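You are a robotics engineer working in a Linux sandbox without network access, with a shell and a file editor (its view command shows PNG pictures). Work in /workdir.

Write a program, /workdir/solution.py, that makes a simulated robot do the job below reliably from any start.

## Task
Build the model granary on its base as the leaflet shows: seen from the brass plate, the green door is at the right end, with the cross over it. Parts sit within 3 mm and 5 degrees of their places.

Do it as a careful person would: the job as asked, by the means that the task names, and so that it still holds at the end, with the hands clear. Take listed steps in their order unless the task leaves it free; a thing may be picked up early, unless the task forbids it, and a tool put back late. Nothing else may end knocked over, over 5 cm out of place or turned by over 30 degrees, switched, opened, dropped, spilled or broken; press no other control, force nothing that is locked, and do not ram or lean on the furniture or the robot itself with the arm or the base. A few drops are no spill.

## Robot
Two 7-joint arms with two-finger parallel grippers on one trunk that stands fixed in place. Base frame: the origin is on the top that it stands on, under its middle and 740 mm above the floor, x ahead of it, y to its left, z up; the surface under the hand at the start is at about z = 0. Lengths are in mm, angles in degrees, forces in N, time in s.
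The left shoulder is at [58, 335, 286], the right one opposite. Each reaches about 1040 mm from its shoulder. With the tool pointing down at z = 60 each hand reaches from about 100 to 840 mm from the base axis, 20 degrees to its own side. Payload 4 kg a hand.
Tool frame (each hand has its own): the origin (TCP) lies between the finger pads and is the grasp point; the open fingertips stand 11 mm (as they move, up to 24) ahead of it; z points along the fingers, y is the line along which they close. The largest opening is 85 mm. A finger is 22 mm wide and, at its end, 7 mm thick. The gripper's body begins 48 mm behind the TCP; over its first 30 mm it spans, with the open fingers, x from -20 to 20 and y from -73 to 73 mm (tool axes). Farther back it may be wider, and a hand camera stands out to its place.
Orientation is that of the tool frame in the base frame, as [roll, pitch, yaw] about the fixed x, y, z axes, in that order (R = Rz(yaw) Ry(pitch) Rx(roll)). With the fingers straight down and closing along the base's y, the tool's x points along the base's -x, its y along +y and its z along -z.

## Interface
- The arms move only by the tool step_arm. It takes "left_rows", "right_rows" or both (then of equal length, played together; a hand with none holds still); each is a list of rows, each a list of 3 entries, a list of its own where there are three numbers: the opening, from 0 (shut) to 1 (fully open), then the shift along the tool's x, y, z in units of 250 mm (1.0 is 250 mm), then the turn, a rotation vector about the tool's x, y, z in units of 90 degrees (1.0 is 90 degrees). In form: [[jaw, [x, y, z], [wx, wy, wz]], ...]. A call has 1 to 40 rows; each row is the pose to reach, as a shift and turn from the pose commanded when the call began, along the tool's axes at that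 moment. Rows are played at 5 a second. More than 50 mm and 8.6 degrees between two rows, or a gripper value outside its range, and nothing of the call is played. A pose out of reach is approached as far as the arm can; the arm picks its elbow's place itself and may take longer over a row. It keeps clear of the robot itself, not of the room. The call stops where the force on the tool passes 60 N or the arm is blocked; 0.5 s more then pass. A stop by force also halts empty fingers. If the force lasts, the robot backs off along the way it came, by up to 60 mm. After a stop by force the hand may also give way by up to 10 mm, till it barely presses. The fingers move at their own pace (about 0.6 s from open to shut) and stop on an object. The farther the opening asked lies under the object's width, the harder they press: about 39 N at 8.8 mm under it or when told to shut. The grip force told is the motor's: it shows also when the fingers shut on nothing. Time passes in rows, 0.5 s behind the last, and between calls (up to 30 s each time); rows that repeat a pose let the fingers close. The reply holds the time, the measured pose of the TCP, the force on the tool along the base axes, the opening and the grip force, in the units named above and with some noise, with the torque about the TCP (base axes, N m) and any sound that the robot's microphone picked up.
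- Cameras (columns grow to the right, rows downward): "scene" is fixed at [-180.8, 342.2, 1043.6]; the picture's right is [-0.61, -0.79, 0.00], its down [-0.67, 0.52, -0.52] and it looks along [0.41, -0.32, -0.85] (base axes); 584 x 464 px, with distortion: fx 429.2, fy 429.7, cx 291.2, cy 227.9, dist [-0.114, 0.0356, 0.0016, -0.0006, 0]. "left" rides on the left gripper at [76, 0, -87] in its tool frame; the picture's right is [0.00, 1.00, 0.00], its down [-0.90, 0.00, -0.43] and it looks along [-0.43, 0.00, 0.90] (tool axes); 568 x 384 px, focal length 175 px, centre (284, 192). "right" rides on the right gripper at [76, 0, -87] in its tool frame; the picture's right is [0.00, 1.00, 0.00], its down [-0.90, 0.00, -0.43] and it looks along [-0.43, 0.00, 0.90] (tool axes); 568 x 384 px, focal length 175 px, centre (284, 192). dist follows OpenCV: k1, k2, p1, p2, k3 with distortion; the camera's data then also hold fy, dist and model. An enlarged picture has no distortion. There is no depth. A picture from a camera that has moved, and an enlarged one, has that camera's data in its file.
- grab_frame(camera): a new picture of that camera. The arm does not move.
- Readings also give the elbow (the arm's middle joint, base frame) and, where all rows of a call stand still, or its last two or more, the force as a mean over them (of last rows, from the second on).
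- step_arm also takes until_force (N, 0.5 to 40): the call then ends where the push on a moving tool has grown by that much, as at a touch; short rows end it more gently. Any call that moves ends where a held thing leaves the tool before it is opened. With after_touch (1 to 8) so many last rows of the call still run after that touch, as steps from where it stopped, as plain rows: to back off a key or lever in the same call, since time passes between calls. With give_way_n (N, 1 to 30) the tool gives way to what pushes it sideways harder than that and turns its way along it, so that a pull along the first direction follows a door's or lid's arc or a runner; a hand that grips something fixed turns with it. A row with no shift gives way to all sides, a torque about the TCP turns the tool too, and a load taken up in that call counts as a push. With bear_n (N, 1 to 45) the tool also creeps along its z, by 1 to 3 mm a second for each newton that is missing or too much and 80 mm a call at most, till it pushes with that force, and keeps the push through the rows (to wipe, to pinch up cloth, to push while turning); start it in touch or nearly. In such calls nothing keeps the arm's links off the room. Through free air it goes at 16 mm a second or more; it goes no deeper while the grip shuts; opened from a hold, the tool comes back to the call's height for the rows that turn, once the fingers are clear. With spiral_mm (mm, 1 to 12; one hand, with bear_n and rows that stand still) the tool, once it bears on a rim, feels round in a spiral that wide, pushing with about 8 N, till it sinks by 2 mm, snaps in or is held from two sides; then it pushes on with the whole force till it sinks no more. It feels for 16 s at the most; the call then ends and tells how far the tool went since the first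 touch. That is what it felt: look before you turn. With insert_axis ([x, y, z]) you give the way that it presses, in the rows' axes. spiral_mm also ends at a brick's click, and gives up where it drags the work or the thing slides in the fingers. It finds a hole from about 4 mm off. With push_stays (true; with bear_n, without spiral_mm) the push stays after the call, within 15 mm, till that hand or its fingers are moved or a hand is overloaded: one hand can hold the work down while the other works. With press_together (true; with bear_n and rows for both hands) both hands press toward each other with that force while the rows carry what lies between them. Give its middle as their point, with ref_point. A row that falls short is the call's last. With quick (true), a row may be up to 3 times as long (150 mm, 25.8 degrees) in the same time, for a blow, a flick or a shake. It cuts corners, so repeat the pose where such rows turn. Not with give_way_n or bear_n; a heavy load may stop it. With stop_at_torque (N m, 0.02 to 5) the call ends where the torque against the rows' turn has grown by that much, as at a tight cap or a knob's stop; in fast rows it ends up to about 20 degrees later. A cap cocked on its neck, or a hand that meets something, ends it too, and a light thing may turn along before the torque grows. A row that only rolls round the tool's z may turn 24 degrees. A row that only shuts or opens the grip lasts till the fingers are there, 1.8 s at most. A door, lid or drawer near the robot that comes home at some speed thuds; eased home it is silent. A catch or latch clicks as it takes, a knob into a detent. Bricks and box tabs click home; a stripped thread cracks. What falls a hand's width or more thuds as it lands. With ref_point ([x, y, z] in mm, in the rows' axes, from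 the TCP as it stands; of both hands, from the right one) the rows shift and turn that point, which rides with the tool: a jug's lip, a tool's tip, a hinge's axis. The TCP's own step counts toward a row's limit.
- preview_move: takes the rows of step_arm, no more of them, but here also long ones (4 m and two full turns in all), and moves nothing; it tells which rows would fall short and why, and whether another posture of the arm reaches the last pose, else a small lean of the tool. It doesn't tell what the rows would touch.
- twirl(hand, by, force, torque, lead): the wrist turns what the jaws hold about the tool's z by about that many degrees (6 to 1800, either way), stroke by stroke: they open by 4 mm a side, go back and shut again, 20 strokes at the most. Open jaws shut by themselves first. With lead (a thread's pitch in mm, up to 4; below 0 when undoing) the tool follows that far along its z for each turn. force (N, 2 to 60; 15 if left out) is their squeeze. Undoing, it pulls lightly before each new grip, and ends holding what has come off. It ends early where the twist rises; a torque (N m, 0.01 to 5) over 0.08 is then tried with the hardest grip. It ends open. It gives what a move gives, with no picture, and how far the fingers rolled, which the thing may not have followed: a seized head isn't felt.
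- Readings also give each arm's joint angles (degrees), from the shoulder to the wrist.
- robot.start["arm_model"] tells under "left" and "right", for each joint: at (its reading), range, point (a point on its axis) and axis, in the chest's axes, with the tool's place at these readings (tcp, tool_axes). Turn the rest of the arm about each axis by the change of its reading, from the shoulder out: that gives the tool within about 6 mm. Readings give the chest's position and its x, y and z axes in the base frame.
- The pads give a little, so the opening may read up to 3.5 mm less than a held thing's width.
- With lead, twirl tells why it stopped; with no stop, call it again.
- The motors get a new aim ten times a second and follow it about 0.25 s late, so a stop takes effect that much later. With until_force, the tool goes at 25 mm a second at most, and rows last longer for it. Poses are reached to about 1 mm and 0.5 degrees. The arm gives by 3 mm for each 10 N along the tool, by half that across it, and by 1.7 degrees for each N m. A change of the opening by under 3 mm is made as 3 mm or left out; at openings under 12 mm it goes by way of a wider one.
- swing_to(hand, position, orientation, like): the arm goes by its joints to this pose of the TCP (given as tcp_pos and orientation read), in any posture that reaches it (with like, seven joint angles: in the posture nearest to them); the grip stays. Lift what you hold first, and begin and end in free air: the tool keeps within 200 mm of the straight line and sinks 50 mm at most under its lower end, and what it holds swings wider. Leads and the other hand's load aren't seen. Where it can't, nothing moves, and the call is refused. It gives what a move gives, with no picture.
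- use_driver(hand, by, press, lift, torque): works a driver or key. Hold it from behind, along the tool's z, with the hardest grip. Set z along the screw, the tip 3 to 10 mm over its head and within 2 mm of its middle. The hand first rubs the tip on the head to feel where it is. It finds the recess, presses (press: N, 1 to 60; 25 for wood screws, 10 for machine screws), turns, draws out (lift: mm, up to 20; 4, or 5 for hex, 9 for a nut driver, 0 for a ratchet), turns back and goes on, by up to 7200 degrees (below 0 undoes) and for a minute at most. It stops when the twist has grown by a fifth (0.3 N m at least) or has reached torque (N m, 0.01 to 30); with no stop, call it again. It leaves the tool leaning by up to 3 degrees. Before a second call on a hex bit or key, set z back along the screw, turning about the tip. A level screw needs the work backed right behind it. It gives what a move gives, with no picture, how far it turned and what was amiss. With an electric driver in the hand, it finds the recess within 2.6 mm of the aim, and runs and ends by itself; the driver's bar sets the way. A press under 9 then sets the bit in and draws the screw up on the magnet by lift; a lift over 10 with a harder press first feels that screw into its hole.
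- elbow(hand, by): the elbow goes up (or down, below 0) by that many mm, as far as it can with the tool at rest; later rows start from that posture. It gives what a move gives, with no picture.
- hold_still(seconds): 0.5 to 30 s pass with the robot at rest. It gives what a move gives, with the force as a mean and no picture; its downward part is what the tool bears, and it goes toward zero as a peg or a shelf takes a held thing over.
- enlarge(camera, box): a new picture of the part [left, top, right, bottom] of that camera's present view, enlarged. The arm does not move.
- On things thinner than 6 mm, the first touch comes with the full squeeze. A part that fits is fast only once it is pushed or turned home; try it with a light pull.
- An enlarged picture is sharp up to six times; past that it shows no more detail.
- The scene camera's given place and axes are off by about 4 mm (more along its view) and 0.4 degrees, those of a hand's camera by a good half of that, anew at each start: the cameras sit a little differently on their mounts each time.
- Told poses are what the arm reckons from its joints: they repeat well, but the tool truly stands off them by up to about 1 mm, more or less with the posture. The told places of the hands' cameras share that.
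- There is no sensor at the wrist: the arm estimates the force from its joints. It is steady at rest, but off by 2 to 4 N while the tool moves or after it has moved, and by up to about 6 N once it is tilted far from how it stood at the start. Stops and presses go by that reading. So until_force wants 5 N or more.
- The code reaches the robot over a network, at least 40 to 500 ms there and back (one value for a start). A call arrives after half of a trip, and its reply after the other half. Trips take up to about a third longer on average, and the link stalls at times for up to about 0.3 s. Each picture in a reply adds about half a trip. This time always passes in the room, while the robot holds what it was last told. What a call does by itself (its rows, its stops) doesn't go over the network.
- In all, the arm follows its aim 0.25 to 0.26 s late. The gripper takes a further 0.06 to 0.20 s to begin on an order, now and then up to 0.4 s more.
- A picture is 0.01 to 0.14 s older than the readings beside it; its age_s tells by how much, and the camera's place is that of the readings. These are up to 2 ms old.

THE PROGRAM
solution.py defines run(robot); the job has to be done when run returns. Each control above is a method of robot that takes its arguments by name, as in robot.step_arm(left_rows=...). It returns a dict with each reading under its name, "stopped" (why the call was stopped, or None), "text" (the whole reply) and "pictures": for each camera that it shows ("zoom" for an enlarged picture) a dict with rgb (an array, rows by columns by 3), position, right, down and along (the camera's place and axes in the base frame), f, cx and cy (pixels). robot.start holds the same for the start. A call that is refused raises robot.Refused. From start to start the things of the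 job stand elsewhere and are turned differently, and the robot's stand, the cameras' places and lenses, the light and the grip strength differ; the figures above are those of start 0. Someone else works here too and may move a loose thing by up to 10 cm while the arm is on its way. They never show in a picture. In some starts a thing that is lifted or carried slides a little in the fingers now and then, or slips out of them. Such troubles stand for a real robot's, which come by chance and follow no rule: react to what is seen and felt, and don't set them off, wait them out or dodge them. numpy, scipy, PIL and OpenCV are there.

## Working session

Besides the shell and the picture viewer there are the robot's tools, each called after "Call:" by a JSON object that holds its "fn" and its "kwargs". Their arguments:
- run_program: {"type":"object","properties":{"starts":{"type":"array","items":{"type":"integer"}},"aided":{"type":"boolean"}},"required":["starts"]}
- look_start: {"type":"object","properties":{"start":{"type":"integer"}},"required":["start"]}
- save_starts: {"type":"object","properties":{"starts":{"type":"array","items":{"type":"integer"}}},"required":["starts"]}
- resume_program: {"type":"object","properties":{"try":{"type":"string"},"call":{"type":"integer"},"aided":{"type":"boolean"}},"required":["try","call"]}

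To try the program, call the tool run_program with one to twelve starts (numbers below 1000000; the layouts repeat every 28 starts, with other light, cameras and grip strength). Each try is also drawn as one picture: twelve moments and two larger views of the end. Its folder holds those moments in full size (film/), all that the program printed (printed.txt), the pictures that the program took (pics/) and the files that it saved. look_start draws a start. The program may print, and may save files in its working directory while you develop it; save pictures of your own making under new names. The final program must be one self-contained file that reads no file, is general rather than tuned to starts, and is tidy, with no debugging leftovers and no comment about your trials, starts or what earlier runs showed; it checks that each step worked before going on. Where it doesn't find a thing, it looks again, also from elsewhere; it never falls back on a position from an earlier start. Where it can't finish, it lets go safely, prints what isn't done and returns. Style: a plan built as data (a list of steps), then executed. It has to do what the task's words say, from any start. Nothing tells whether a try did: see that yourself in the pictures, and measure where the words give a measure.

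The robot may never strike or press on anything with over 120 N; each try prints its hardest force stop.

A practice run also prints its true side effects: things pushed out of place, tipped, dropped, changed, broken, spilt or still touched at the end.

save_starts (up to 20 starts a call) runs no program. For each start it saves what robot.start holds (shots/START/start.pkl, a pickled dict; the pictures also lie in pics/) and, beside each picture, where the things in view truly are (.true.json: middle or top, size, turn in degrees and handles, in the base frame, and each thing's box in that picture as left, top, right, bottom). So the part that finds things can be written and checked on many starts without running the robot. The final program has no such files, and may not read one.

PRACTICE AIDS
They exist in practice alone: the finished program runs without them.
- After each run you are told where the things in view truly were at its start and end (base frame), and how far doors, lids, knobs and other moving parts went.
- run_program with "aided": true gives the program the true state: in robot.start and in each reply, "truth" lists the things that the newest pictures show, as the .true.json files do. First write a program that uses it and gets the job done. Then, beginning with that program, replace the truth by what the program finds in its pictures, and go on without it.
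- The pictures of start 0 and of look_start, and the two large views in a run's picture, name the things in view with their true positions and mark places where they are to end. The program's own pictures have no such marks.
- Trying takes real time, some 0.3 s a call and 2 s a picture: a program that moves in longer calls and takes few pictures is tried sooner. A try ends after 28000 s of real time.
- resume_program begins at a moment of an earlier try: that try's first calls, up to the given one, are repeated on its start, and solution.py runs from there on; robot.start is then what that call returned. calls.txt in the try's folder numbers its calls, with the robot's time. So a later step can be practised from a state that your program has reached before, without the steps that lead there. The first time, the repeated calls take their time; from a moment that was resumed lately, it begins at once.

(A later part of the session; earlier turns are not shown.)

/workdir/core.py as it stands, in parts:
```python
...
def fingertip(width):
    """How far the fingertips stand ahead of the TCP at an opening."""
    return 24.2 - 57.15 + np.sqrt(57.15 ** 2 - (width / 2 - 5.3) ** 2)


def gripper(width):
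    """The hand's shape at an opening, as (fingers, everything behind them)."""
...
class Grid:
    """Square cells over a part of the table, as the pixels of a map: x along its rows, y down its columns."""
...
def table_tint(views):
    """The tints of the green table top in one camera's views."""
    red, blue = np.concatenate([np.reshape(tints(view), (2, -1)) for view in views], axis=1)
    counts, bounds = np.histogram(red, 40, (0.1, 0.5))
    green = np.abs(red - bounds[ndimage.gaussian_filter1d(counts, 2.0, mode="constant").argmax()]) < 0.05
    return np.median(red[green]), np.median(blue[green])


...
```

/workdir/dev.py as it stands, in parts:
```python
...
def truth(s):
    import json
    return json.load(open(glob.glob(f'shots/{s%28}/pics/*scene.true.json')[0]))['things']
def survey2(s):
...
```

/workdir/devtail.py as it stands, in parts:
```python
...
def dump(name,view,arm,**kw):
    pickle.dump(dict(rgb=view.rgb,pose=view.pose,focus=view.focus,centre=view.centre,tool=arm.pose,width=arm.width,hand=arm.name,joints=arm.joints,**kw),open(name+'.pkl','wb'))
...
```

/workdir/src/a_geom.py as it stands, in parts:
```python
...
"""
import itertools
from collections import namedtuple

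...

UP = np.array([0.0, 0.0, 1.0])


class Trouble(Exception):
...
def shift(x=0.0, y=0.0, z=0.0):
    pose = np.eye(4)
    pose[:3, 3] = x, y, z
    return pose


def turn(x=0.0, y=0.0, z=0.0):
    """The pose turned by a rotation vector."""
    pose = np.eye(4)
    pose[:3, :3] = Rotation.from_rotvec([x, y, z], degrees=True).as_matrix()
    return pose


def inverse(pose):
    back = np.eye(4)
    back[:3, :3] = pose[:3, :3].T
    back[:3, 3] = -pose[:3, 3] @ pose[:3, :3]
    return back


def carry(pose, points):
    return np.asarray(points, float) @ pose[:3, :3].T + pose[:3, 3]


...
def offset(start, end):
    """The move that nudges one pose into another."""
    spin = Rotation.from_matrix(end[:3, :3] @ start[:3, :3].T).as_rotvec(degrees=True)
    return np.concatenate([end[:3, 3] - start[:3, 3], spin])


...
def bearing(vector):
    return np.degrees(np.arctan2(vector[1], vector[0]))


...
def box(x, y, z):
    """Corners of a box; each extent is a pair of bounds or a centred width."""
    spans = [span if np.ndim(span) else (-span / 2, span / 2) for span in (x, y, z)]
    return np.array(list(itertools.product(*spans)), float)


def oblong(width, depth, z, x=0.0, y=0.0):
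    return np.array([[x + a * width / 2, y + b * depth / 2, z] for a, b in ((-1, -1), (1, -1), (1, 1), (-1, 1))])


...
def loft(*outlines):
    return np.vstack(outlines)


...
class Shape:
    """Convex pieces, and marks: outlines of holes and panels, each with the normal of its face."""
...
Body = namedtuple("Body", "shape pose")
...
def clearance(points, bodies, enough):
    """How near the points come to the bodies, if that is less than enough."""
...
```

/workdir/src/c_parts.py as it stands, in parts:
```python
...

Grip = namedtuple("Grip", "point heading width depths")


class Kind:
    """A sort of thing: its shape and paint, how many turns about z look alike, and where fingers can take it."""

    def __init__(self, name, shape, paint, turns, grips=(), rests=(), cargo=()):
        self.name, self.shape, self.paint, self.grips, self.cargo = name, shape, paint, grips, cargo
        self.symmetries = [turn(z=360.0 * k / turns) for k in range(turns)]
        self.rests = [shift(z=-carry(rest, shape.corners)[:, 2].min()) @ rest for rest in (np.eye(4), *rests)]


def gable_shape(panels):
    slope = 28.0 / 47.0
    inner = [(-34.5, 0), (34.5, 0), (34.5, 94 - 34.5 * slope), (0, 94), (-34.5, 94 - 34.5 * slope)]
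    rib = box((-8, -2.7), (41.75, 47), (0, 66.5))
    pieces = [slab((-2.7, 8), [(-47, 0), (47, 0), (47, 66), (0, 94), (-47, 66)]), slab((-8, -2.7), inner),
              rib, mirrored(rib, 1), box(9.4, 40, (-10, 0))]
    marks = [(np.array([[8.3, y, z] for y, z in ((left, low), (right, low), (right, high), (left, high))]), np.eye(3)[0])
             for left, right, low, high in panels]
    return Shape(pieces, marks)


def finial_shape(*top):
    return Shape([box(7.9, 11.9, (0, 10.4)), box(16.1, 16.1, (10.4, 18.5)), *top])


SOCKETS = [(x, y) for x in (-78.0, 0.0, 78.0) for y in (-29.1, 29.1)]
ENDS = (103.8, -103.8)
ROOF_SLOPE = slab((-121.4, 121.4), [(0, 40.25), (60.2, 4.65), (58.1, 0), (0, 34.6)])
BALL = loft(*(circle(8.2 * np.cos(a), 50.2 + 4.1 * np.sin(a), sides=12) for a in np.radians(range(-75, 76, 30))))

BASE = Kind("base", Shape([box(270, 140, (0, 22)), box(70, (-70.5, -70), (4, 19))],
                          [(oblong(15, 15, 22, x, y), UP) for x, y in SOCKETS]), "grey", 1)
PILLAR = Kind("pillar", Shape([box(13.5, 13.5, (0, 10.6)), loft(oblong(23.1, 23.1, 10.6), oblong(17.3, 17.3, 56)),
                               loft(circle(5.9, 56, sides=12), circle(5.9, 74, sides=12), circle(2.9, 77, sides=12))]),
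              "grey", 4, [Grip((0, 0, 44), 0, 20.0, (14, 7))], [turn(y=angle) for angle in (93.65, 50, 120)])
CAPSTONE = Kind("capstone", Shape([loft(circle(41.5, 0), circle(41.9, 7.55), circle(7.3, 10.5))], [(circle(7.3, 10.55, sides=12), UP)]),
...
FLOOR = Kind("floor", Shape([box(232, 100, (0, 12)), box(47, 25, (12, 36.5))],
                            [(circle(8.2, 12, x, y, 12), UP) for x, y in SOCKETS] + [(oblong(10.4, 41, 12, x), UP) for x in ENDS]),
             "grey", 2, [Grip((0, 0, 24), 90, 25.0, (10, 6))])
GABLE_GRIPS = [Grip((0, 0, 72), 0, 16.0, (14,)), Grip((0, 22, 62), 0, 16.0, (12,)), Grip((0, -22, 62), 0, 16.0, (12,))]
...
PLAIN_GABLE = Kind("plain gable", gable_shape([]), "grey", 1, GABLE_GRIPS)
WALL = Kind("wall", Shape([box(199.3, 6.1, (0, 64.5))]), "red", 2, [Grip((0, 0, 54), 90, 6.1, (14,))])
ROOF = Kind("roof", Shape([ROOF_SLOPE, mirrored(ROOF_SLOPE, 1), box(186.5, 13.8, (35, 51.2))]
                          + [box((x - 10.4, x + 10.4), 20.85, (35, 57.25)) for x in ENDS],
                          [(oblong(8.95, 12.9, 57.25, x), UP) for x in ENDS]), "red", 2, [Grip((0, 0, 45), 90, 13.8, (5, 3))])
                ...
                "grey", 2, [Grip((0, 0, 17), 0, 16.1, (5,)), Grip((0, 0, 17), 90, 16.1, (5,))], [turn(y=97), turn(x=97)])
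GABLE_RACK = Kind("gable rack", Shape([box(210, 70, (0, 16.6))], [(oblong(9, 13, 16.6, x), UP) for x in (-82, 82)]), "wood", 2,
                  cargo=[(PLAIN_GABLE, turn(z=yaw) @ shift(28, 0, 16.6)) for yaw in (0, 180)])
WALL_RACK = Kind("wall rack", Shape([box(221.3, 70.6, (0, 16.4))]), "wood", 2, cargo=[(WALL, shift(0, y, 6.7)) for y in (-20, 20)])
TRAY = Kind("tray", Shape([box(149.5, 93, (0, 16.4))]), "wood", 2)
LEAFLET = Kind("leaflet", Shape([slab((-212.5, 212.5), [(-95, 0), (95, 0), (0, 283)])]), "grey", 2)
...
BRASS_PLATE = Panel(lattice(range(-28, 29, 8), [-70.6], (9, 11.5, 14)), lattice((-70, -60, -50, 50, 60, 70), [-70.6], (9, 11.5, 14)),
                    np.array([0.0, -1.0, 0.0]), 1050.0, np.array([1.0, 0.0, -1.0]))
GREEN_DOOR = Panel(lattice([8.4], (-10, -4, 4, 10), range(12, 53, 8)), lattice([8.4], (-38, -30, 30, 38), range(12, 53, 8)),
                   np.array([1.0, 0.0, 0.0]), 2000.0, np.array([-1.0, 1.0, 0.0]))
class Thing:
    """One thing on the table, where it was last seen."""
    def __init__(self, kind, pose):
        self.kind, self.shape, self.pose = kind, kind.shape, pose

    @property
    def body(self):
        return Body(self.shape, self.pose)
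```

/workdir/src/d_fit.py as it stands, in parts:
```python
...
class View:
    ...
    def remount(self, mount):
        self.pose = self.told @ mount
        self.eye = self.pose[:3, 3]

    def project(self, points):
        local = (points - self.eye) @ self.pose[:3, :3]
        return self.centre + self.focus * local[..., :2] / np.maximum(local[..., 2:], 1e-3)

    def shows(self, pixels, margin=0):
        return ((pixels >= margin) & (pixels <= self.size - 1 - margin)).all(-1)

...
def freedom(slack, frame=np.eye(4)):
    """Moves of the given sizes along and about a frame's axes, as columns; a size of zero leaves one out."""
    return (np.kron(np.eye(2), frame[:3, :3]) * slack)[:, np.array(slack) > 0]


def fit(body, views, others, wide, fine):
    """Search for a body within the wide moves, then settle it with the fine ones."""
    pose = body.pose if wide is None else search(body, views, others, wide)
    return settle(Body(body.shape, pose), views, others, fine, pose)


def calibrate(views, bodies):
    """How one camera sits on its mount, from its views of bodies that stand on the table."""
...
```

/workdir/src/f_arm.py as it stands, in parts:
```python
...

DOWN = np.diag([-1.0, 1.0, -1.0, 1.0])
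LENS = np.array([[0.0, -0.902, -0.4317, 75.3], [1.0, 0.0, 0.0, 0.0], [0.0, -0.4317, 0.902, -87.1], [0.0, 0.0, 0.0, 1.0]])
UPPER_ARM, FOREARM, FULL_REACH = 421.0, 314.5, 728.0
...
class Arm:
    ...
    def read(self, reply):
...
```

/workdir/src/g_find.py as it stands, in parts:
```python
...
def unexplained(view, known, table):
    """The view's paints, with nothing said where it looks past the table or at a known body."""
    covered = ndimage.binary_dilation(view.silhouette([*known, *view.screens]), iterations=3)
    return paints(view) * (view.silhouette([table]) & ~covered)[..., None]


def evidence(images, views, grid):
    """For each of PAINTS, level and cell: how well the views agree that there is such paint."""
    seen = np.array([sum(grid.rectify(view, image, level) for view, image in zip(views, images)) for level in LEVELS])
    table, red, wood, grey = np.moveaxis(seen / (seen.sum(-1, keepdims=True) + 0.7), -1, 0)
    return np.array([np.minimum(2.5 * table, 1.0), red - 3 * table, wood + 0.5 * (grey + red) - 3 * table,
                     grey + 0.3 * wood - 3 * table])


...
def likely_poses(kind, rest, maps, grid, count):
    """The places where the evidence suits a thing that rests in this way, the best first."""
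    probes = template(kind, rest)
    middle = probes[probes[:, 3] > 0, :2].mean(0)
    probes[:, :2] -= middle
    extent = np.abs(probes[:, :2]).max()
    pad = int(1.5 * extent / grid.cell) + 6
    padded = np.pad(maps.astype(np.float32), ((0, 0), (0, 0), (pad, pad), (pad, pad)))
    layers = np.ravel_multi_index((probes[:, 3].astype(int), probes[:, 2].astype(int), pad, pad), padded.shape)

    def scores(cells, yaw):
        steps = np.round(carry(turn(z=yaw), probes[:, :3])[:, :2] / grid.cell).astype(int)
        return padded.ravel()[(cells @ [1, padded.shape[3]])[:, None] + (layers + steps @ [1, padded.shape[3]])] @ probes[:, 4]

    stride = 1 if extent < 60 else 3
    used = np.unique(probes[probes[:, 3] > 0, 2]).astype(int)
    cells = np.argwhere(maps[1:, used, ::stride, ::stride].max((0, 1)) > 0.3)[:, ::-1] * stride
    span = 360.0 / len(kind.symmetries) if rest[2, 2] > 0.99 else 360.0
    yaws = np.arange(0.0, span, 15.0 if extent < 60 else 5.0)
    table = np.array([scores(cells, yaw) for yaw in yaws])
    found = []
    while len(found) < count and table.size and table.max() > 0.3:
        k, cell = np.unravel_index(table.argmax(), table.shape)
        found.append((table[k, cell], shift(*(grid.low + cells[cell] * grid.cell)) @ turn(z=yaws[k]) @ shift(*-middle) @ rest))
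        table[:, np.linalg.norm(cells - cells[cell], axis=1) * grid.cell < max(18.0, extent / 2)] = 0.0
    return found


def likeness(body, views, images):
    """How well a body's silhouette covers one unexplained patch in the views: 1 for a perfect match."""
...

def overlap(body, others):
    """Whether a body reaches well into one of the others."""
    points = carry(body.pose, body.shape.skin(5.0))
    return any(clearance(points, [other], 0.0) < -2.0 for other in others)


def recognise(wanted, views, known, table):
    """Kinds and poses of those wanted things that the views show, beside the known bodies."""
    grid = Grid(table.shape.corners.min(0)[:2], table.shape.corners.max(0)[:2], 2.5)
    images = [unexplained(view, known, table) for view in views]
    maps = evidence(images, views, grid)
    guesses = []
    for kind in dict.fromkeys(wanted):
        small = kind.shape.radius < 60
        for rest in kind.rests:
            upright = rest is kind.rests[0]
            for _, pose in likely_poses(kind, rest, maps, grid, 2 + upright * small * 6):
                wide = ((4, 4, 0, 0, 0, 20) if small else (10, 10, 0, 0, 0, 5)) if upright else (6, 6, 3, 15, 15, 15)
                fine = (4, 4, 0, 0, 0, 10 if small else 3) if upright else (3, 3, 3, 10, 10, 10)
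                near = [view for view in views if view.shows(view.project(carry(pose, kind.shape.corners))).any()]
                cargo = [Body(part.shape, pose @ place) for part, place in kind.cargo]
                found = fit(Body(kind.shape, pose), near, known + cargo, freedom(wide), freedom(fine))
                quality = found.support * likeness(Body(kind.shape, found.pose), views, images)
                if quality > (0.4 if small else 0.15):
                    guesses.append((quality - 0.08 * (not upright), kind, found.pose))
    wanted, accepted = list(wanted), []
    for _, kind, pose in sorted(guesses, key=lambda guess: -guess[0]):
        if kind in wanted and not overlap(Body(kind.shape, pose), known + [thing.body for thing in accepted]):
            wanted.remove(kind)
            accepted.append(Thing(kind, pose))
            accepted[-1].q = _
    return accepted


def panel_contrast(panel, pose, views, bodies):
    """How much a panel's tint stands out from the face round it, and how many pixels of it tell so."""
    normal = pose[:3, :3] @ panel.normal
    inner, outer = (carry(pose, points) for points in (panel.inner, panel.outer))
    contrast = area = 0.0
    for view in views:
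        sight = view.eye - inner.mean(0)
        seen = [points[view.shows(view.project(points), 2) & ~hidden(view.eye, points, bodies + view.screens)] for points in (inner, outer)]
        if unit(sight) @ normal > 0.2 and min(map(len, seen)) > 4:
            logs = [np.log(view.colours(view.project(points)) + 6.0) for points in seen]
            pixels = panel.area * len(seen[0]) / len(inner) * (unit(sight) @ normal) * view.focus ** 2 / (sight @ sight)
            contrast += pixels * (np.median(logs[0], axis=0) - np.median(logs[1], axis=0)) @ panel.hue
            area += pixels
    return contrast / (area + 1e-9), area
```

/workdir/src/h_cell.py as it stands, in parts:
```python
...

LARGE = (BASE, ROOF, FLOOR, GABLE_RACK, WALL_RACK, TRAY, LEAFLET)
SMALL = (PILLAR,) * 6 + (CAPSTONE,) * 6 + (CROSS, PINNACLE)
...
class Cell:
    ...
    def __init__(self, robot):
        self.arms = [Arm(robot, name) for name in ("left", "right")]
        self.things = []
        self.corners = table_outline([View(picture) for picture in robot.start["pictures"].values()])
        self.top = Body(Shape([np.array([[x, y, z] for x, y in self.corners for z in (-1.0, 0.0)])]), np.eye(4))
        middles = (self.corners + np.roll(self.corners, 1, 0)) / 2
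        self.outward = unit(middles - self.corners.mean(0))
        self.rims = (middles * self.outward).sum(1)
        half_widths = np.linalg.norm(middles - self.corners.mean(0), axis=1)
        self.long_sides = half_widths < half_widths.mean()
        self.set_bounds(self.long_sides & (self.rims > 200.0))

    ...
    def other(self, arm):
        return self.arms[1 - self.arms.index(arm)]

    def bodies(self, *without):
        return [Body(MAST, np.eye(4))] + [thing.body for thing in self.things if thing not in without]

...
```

View /workdir/v/a.png

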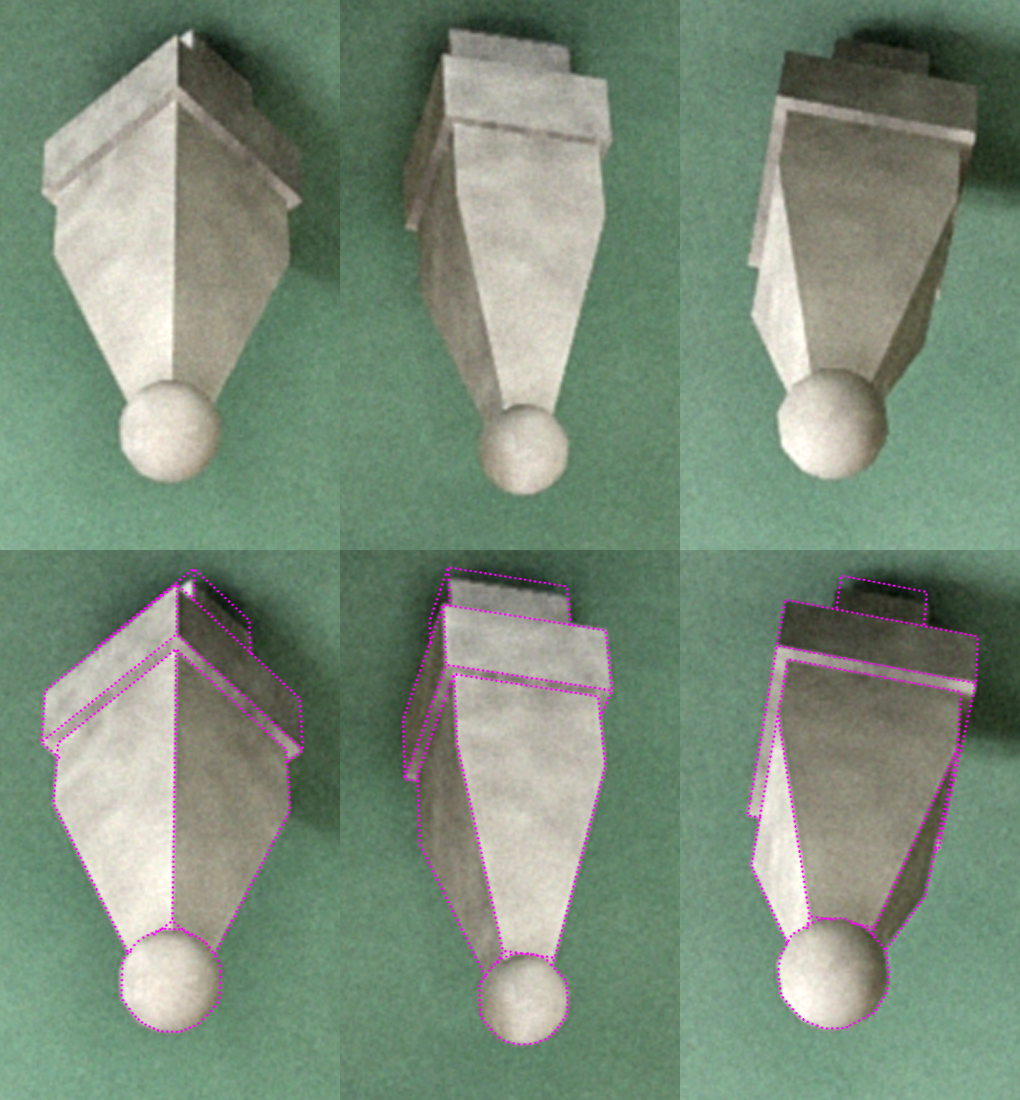

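```bash
cd /workdir
python - <<'EOF'
s=open('/workdir/src/c_parts.py').read()
old=s[s.index('Grip = namedtuple'):s.index('def gable_shape')]
new='''Grip = namedtuple("Grip", "point heading width depths")
Grasp = namedtuple("Grasp", "tool width cost")
GAP = 13.0


class Kind:
    """A sort of thing: its shape and paint, how many turns about z look alike, where fingers can take it,
    how else it may rest, and what it carries at the start."""

    def __init__(self, name, shape, paint, turns, grips=(), rests=(), cargo=()):
        self.name, self.shape, self.paint, self.grips, self.cargo = name, shape, paint, grips, cargo
        self.small = shape.radius < 50.0
        self.symmetries = np.array([turn(z=360.0 * k / turns) for k in range(turns)])
        self.rests = [shift(z=-carry(rest, shape.corners)[:, 2].min()) @ rest for rest in (np.eye(4), *rests)]

    @functools.cached_property
    def grasps(self):
        """Tool poses in the thing's frame: each grip, from either side, tilted about the line of closing."""
        skin, found = self.shape.skin(1.5 if self.small else 3.0), []
        sides = (-90, 90) if len(self.symmetries) == 1 else (-90,)
        for rank, grip in enumerate(self.grips):
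            for side, tilt, depth, aside in itertools.product(sides, range(-90, 91, 10), grip.depths, (0, -4, 4, -7.5, 7.5)):
                tips = shift(*grip.point) @ turn(z=grip.heading + side) @ DOWN @ turn(y=tilt) @ shift(aside, 0.0, depth)
                x, y, z = carry(inverse(tips), skin).T
                width = 2 * np.abs(y[(np.abs(x) < 12.5) & (z < 1.5) & (z > -39.0)]).max()
                if width < grip.width + 2.0:
                    tool = tips @ shift(z=-fingertip(width))
                    hand = [Body(gripper(width)[1], tool)] + [Body(shape, tool) for shape in gripper(width + GAP)]
                    if clearance(skin, hand, 2.0) >= 2.0:
                        cost = (tilt / 30) ** 2 + (aside / 6) ** 2 + 0.7 * grip.depths.index(depth) + 0.4 * rank
                        found.append(Grasp(tool, width, cost))
        return found


'''
s=s.replace(old,new)
s=s.replace('''Shape([box(7.9, 11.9, (0, 10.4)), box(16.1, 16.1, (10.4, 18.5)), *top])''','''Shape([loft(oblong(5, 9, 0), box(8, 12, (1.5, 10.1))), box(16.1, 16.1, (10.1, 18.2)), *top])''')
old=s[s.index('CROSS = '):s.index('GABLE_RACK')]
new='''CROSS = Kind("cross", finial_shape(box(7.9, 7.9, (18.2, 60)), box(7.9, 34, (40.1, 47))), "grey", 2,
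             [Grip((0, 0, 44), 0, 7.9, (14, 4)), Grip((0, 0, 43.5), 90, 34.0, (9, 3))], [turn(y=angle) for angle in (95, 72, 50)])
PINNACLE = Kind("pinnacle", finial_shape(loft(box(14.1, 14.1, (18.2, 27.2)), oblong(4.8, 4.8, 47)), BALL), "grey", 2,
                [Grip((0, 0, 18), heading, 16.1, (5, 2)) for heading in (0, 90)], [turn(y=angle) for angle in (97, 72, 50)])
'''
s=s.replace(old,new)
s=s.replace("for angle in (93.65, 50, 120)]","for angle in (93.65, 72, 50, 115)]")
s=s.replace('[Grip((0, 0, 24), 90, 25.0, (10, 6))]','[Grip((0, 0, 24), 90, 25.0, (9, 5)), Grip((0, 0, 24), 0, 47.0, (9, 5))]')
s=s.replace('[Grip((0, 0, 54), 90, 6.1, (14,))]','[Grip((x, 0, 54), 90, 6.1, (14, 6)) for x in (0, 35, -35, 70, -70)]')
s=s.replace('''        self.kind, self.shape, self.pose = kind, kind.shape, pose
''','''        self.kind, self.shape, self.pose = kind, kind.shape, pose
        self.place = self.rack = None
''')
open('/workdir/src/c_parts.py','w').write(s)
s=open('/workdir/src/a_geom.py').read()
s=s.replace("import itertools\n","import functools\nimport itertools\n").replace("UP = np.array([0.0, 0.0, 1.0])\n","UP = np.array([0.0, 0.0, 1.0])\nDOWN = np.diag([-1.0, 1.0, -1.0, 1.0])\n")
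open('/workdir/src/a_geom.py','w').write(s)
s=open('/workdir/src/f_arm.py').read()
s=s.replace("DOWN = np.diag([-1.0, 1.0, -1.0, 1.0])\n","")
open('/workdir/src/f_arm.py','w').write(s)

s=open('/workdir/src/g_find.py').read()
old=s[s.index('def overlap'):s.index('def panel_contrast')]
new='''def overlap(body, others):
    """Whether a body reaches well into one of the others."""
    points = carry(body.pose, body.shape.skin(5.0))
    return any(min(clearance(points, [other], 0.0), clearance(carry(other.pose, other.shape.skin(5.0)), [body], 0.0))
               < -2.0 - 0.04 * body.shape.radius for other in others)


def recognise(wanted, views, known, table, least):
    """Those of the wanted kinds of thing that the views show beside the known bodies, at least so plainly."""
    grid = Grid(table.shape.corners.min(0)[:2], table.shape.corners.max(0)[:2], 2.5)
    images = [unexplained(view, known, table) for view in views]
    maps = evidence(images, views, grid)
    guesses = []
    for kind in dict.fromkeys(wanted):
        for rest in kind.rests:
            upright = rest is kind.rests[0]
            wide = ((4, 4, 0, 0, 0, 20) if kind.small else (12, 12, 0, 0, 0, 5)) if upright else (6, 6, 3, 15, 15, 15)
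            fine = (4, 4, 0, 0, 0, 10 if kind.small else 3) if upright else (3, 3, 3, 10, 10, 10)
            for pose in likely_poses(kind, rest, maps, grid, 2 + upright * wanted.count(kind)):
                near = [view for view in views if view.shows(view.project(carry(pose, kind.shape.corners))).any()]
                cargo = [Body(part.shape, pose @ place) for part, place in kind.cargo]
                found = fit(Body(kind.shape, pose), near, known + cargo, freedom(wide), freedom(fine))
                quality = found.support * likeness(Body(kind.shape, found.pose), views, images) - 0.05 * (not upright)
                if quality > least:
                    guesses.append((quality, kind, found.pose))
    wanted, accepted = list(wanted), []
    for _, kind, pose in sorted(guesses, key=lambda guess: -guess[0]):
        if kind in wanted and not overlap(Body(kind.shape, pose), known + [thing.body for thing in accepted]):
            wanted.remove(kind)
            accepted.append(Thing(kind, pose))
            accepted[-1].q = _
    return accepted


'''
s=s.replace(old,new)
s=s.replace("found.append((table[k, cell], shift(*(grid.low + cells[cell] * grid.cell)) @ turn(z=yaws[k]) @ shift(*-middle) @ rest))","found.append(shift(*(grid.low + cells[cell] * grid.cell)) @ turn(z=yaws[k]) @ shift(*-middle) @ rest)")
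open('/workdir/src/g_find.py','w').write(s)

s=open('/workdir/src/h_cell.py').read()
s=s.replace("LARGE = (BASE, ROOF, FLOOR, GABLE_RACK, WALL_RACK, TRAY, LEAFLET)","LARGE = (BASE, ROOF, FLOOR, WALL_RACK, LEAFLET, TRAY, GABLE_RACK)")
s=s.replace("        self.things = []\n","        self.things, self.missing = [], list(LARGE + SMALL)\n")
s=s.rstrip()+'''

    def identify(self, views, kinds, least):
        """Add those missing things of the given kinds that the views show, with what they carry."""
        wanted = [kind for kind in self.missing if kind in kinds]
        known = self.bodies() + [Body(arm.column, np.eye(4)) for arm in self.arms]
        for thing in recognise(wanted, views, known, self.top, least) if wanted else ():
            self.missing.remove(thing.kind)
            self.things.append(thing)
            for kind, place in thing.kind.cargo:
                self.things.append(Thing(kind, thing.pose @ place))
                self.things[-1].rack = thing

    def identify_all(self, views, small=True):
        for kind in LARGE:
            self.identify(views, [kind], 0.12)
        for least in (0.5, 0.42, 0.34, 0.26) * small:
            self.identify(views, SMALL, least)

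    def take_stock(self, by_arm):
        """Calibrate the hand cameras on the large things, then find everything."""
        views = sum(by_arm.values(), [])
        for arm, own in by_arm.items():
            arm.tint = table_tint(own)
            for view in own:
                view.tint = arm.tint
        for small in (False, True):
            self.things, self.missing = [], list(LARGE + SMALL)
            self.identify_all(views, small)
            for arm, own in by_arm.items():
                arm.mount = calibrate(own, [thing.body for thing in self.things if thing.kind is not LEAFLET])
                for view in own:
                    view.remount(arm.mount)


'''
open('/workdir/src/h_cell.py','w').write(s)
EOF
cat > t11.py <<'EOF'
from dev import *
import sys,time
for s in map(int,sys.argv[1:]):
    r,c,W=survey2(s); V=sum(W.values(),[]); t=time.time()
    c.take_stock(W)
    print('start',s,'%.1f'%(time.time()-t),'missing',[k.name for k in c.missing],[offset(np.eye(4),a.mount) for a in W])
    T=truth(s); 
    for th in c.things:
        m=carry(th.pose,th.shape.centre)
        d,n=min([(np.linalg.norm(np.array(x['centre'])-m),x['name']) for x in T])
        if 2.5<d<40 or th.pose[2,2]<.99 or getattr(th,'q',1)<.45 or th.kind is PINNACLE: print('   %-12s q %.2f'%(th.kind.name,getattr(th,'q',0)),m.round(0),round(bearing(th.pose[:,0])),'up %.2f'%th.pose[2,2],'%.1f %s'%(d,n) if d<40 else '')
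    b=c.things[0]
    print('   plate',[np.round(panel_contrast(BRASS_PLATE,b.pose@turn(z=y),V,c.bodies(b)),2) for y in(0,180)],'door',[np.round(panel_contrast(GREEN_DOOR,g.pose,V,c.bodies(g)),2) for g in c.things if g.kind is PLAIN_GABLE])
    pickle.dump(([(th.kind.name,th.pose) for th in c.things],[a.mount for a in c.arms]),open(f'/tmp/found{s}.pkl','wb'))
EOF
./build.sh; (python t11.py 0 2 7 10 11 13 > /tmp/a.txt &  python t11.py 15 22 23 24 26 27 > /tmp/b.txt; wait); cat /tmp/a.txt /tmp/b.txt
```

```text
start 0 62.1 missing [] [array([ 0.82, -0.64, -1.45, -0.15, -0.04,  0.17]), array([-1.48, -0.12,  0.6 , -0.04, -0.03, -0.18])]
   leaflet      q 0.21 [ 708. -184.  141.] 98 up 1.00 
   pinnacle     q 0.55 [ 682. -646.   27.] 69 up 1.00 
   plate [array([  0.79, 283.44]), array([ -0.01, 180.1 ])] door [array([   0.4 , 1048.24]), array([ -0.02, 293.12])]
start 2 70.1 missing [] [array([ 1.8 , -1.54, -0.79,  0.13, -0.02, -0.06]), array([-0.68, -1.51,  2.92,  0.12, -0.04, -0.04])]
   leaflet      q 0.21 [680. 149. 141.] 78 up 1.00 
   pinnacle     q 0.42 [121. 178.  27.] 177 up 1.00 
   plate [array([ -0.  , 148.54]), array([  0.58, 141.64])] door [array([   0.32, 1569.88]), array([ -0.05, 364.41])]
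start 7 63.0 missing [] [array([ 0.19, -2.74, -2.43,  0.16,  0.46,  0.01]), array([-0.86,  0.48, -0.38,  0.02,  0.04, -0.1 ])]
   leaflet      q 0.23 [668. 247. 141.] 92 up 1.00 
   capstone     q 0.54 [146. 421.   5.] -1 up 1.00 3.3 pillar capstone
   pinnacle     q 0.32 [139.  14.  27.] 136 up 1.00 
   plate [array([  0.8 , 277.69]), array([ -0.06, 372.53])] door [array([   0.37, 2074.91]), array([0., 0.])]
start 10 75.3 missing [] [array([ 0.66, -1.07, -1.05,  0.02,  0.01, -0.24]), array([ 0.01,  0.18,  0.09,  0.39, -0.22, -0.15])]
   leaflet      q 0.22 [ 679. -120.  142.] 103 up 1.00 
   pillar       q 0.70 [342. -66.  28.] -81 up 0.63 1.1 granary pillar
   pinnacle     q 0.57 [ 266. -525.   27.] 171 up 1.00 
   plate [array([-0.02, 25.42]), array([  0.85, 165.66])] door [array([  0.48, 918.75]), array([ -0.02, 488.76])]
start 11 66.6 missing [] [array([-0.98, -1.22,  2.44,  0.08, -0.06, -0.23]), array([ 0.45, -1.31, -2.66,  0.27,  0.01,  0.11])]
   leaflet      q 0.25 [ 625. -253.  142.] 94 up 1.00 
   pinnacle     q 0.57 [  90. -584.   27.] 133 up 1.00 
   plate [array([ -0.01, 621.77]), array([  0.93, 170.79])] door [array([   0.38, 1560.8 ]), array([ -0.01, 507.84])]
start 13 68.5 missing [] [array([-1.26, -1.64,  1.62, -0.09,  0.04,  0.21]), array([-1.33, -1.2 , -0.04,  0.03,  0.05, -0.06])]
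   leaflet      q 0.21 [675. -48. 142.] 105 up 1.00 
   pillar       q 0.63 [332. 161.  11.] 49 up 0.01 2.1 granary pillar
   pinnacle     q 0.55 [ 234. -277.   27.] -179 up 1.00 
   plate [array([  0.58, 172.57]), array([  0.01, 103.08])] door [array([  0.35, 666.74]), array([  -0.02, 1505.06])]
start 15 60.1 missing [] [array([ 0.03,  0.05,  4.27,  0.13, -0.16,  0.09]), array([-0.08, -0.43,  4.62, -0.11, -0.2 ,  0.11])]
   leaflet      q 0.30 [670.  -1. 141.] 85 up 1.00 
   pinnacle     q 0.72 [ 574. -278.   27.] 29 up 1.00 
   plate [array([0., 0.]), array([ -0.04, 797.43])] door [array([   0.49, 1715.07]), array([  0.02, 298.86])]
start 22 69.7 missing [] [array([ 2.09, -0.88, -2.75,  0.11, -0.06, -0.06]), array([ 0.32,  1.3 ,  0.18,  0.27, -0.35, -0.09])]
   leaflet      q 0.27 [648. 118. 141.] 149 up 1.00 
   pinnacle     q 0.63 [ 893. -323.   27.] 55 up 1.00 
   plate [array([  0.7 , 352.18]), array([  0. , 528.3])] door [array([   0.4, 2752.2]), array([0., 0.])]
start 23 64.3 missing [] [array([ 2.03,  1.24,  3.9 , -0.13,  0.28, -0.04]), array([-0.28, -1.13, -1.24, -0.03,  0.21, -0.1 ])]
   leaflet      q 0.22 [ 686. -174.  141.] 95 up 1.00 
   pillar       q 0.64 [161.  88.  10.] 4 up -0.07 1.6 granary pillar
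   pinnacle     q 0.44 [ 210. -365.   27.] 70 up 1.00 
   plate [array([  0.68, 158.62]), array([  0.  , 276.34])] door [array([  0.45, 904.08]), array([   0.  , 1043.48])]
start 24 65.2 missing [] [array([-0.99,  0.72, -2.62, -0.06, -0.23,  0.12]), array([ 1.62,  0.57,  1.77, -0.04, -0.  ,  0.11])]
   leaflet      q 0.26 [567. 374. 141.] 4 up 1.00 
   pinnacle     q 0.52 [877. 344.  27.] 62 up 1.00 
   plate [array([  0.86, 673.79]), array([ -0.03, 187.34])] door [array([   0.47, 2069.63]), array([0., 0.])]
start 26 68.3 missing [] [array([ 0.43,  0.28, -3.22, -0.03,  0.13, -0.09]), array([ 0.47, -1.87, -0.5 , -0.21, -0.33, -0.07])]
   leaflet      q 0.22 [ 698. -198.  142.] 94 up 1.00 
   cross        q 0.57 [ 347. -376.    7.] -48 up -0.09 0.5 roof cross
   pinnacle     q 0.63 [ 515. -584.   15.] -9 up 0.46 
   plate [array([  0.54, 146.49]), array([0., 0.])] door [array([  0.44, 968.42]), array([  0.02, 552.46])]
start 27 72.7 missing [] [array([ 0.31, -2.56, -0.98,  0.12, -0.05,  0.19]), array([ 0.02, -0.37,  4.75,  0.03,  0.02,  0.05])]
   leaflet      q 0.27 [631. 274. 141.] -6 up 1.00 
   pinnacle     q 0.59 [ 624. -275.   27.] 163 up 1.00 
   plate [array([  0.61, 109.42]), array([ -0.03, 244.67])] door [array([0., 0.]), array([   0.46, 3306.1 ])]
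```

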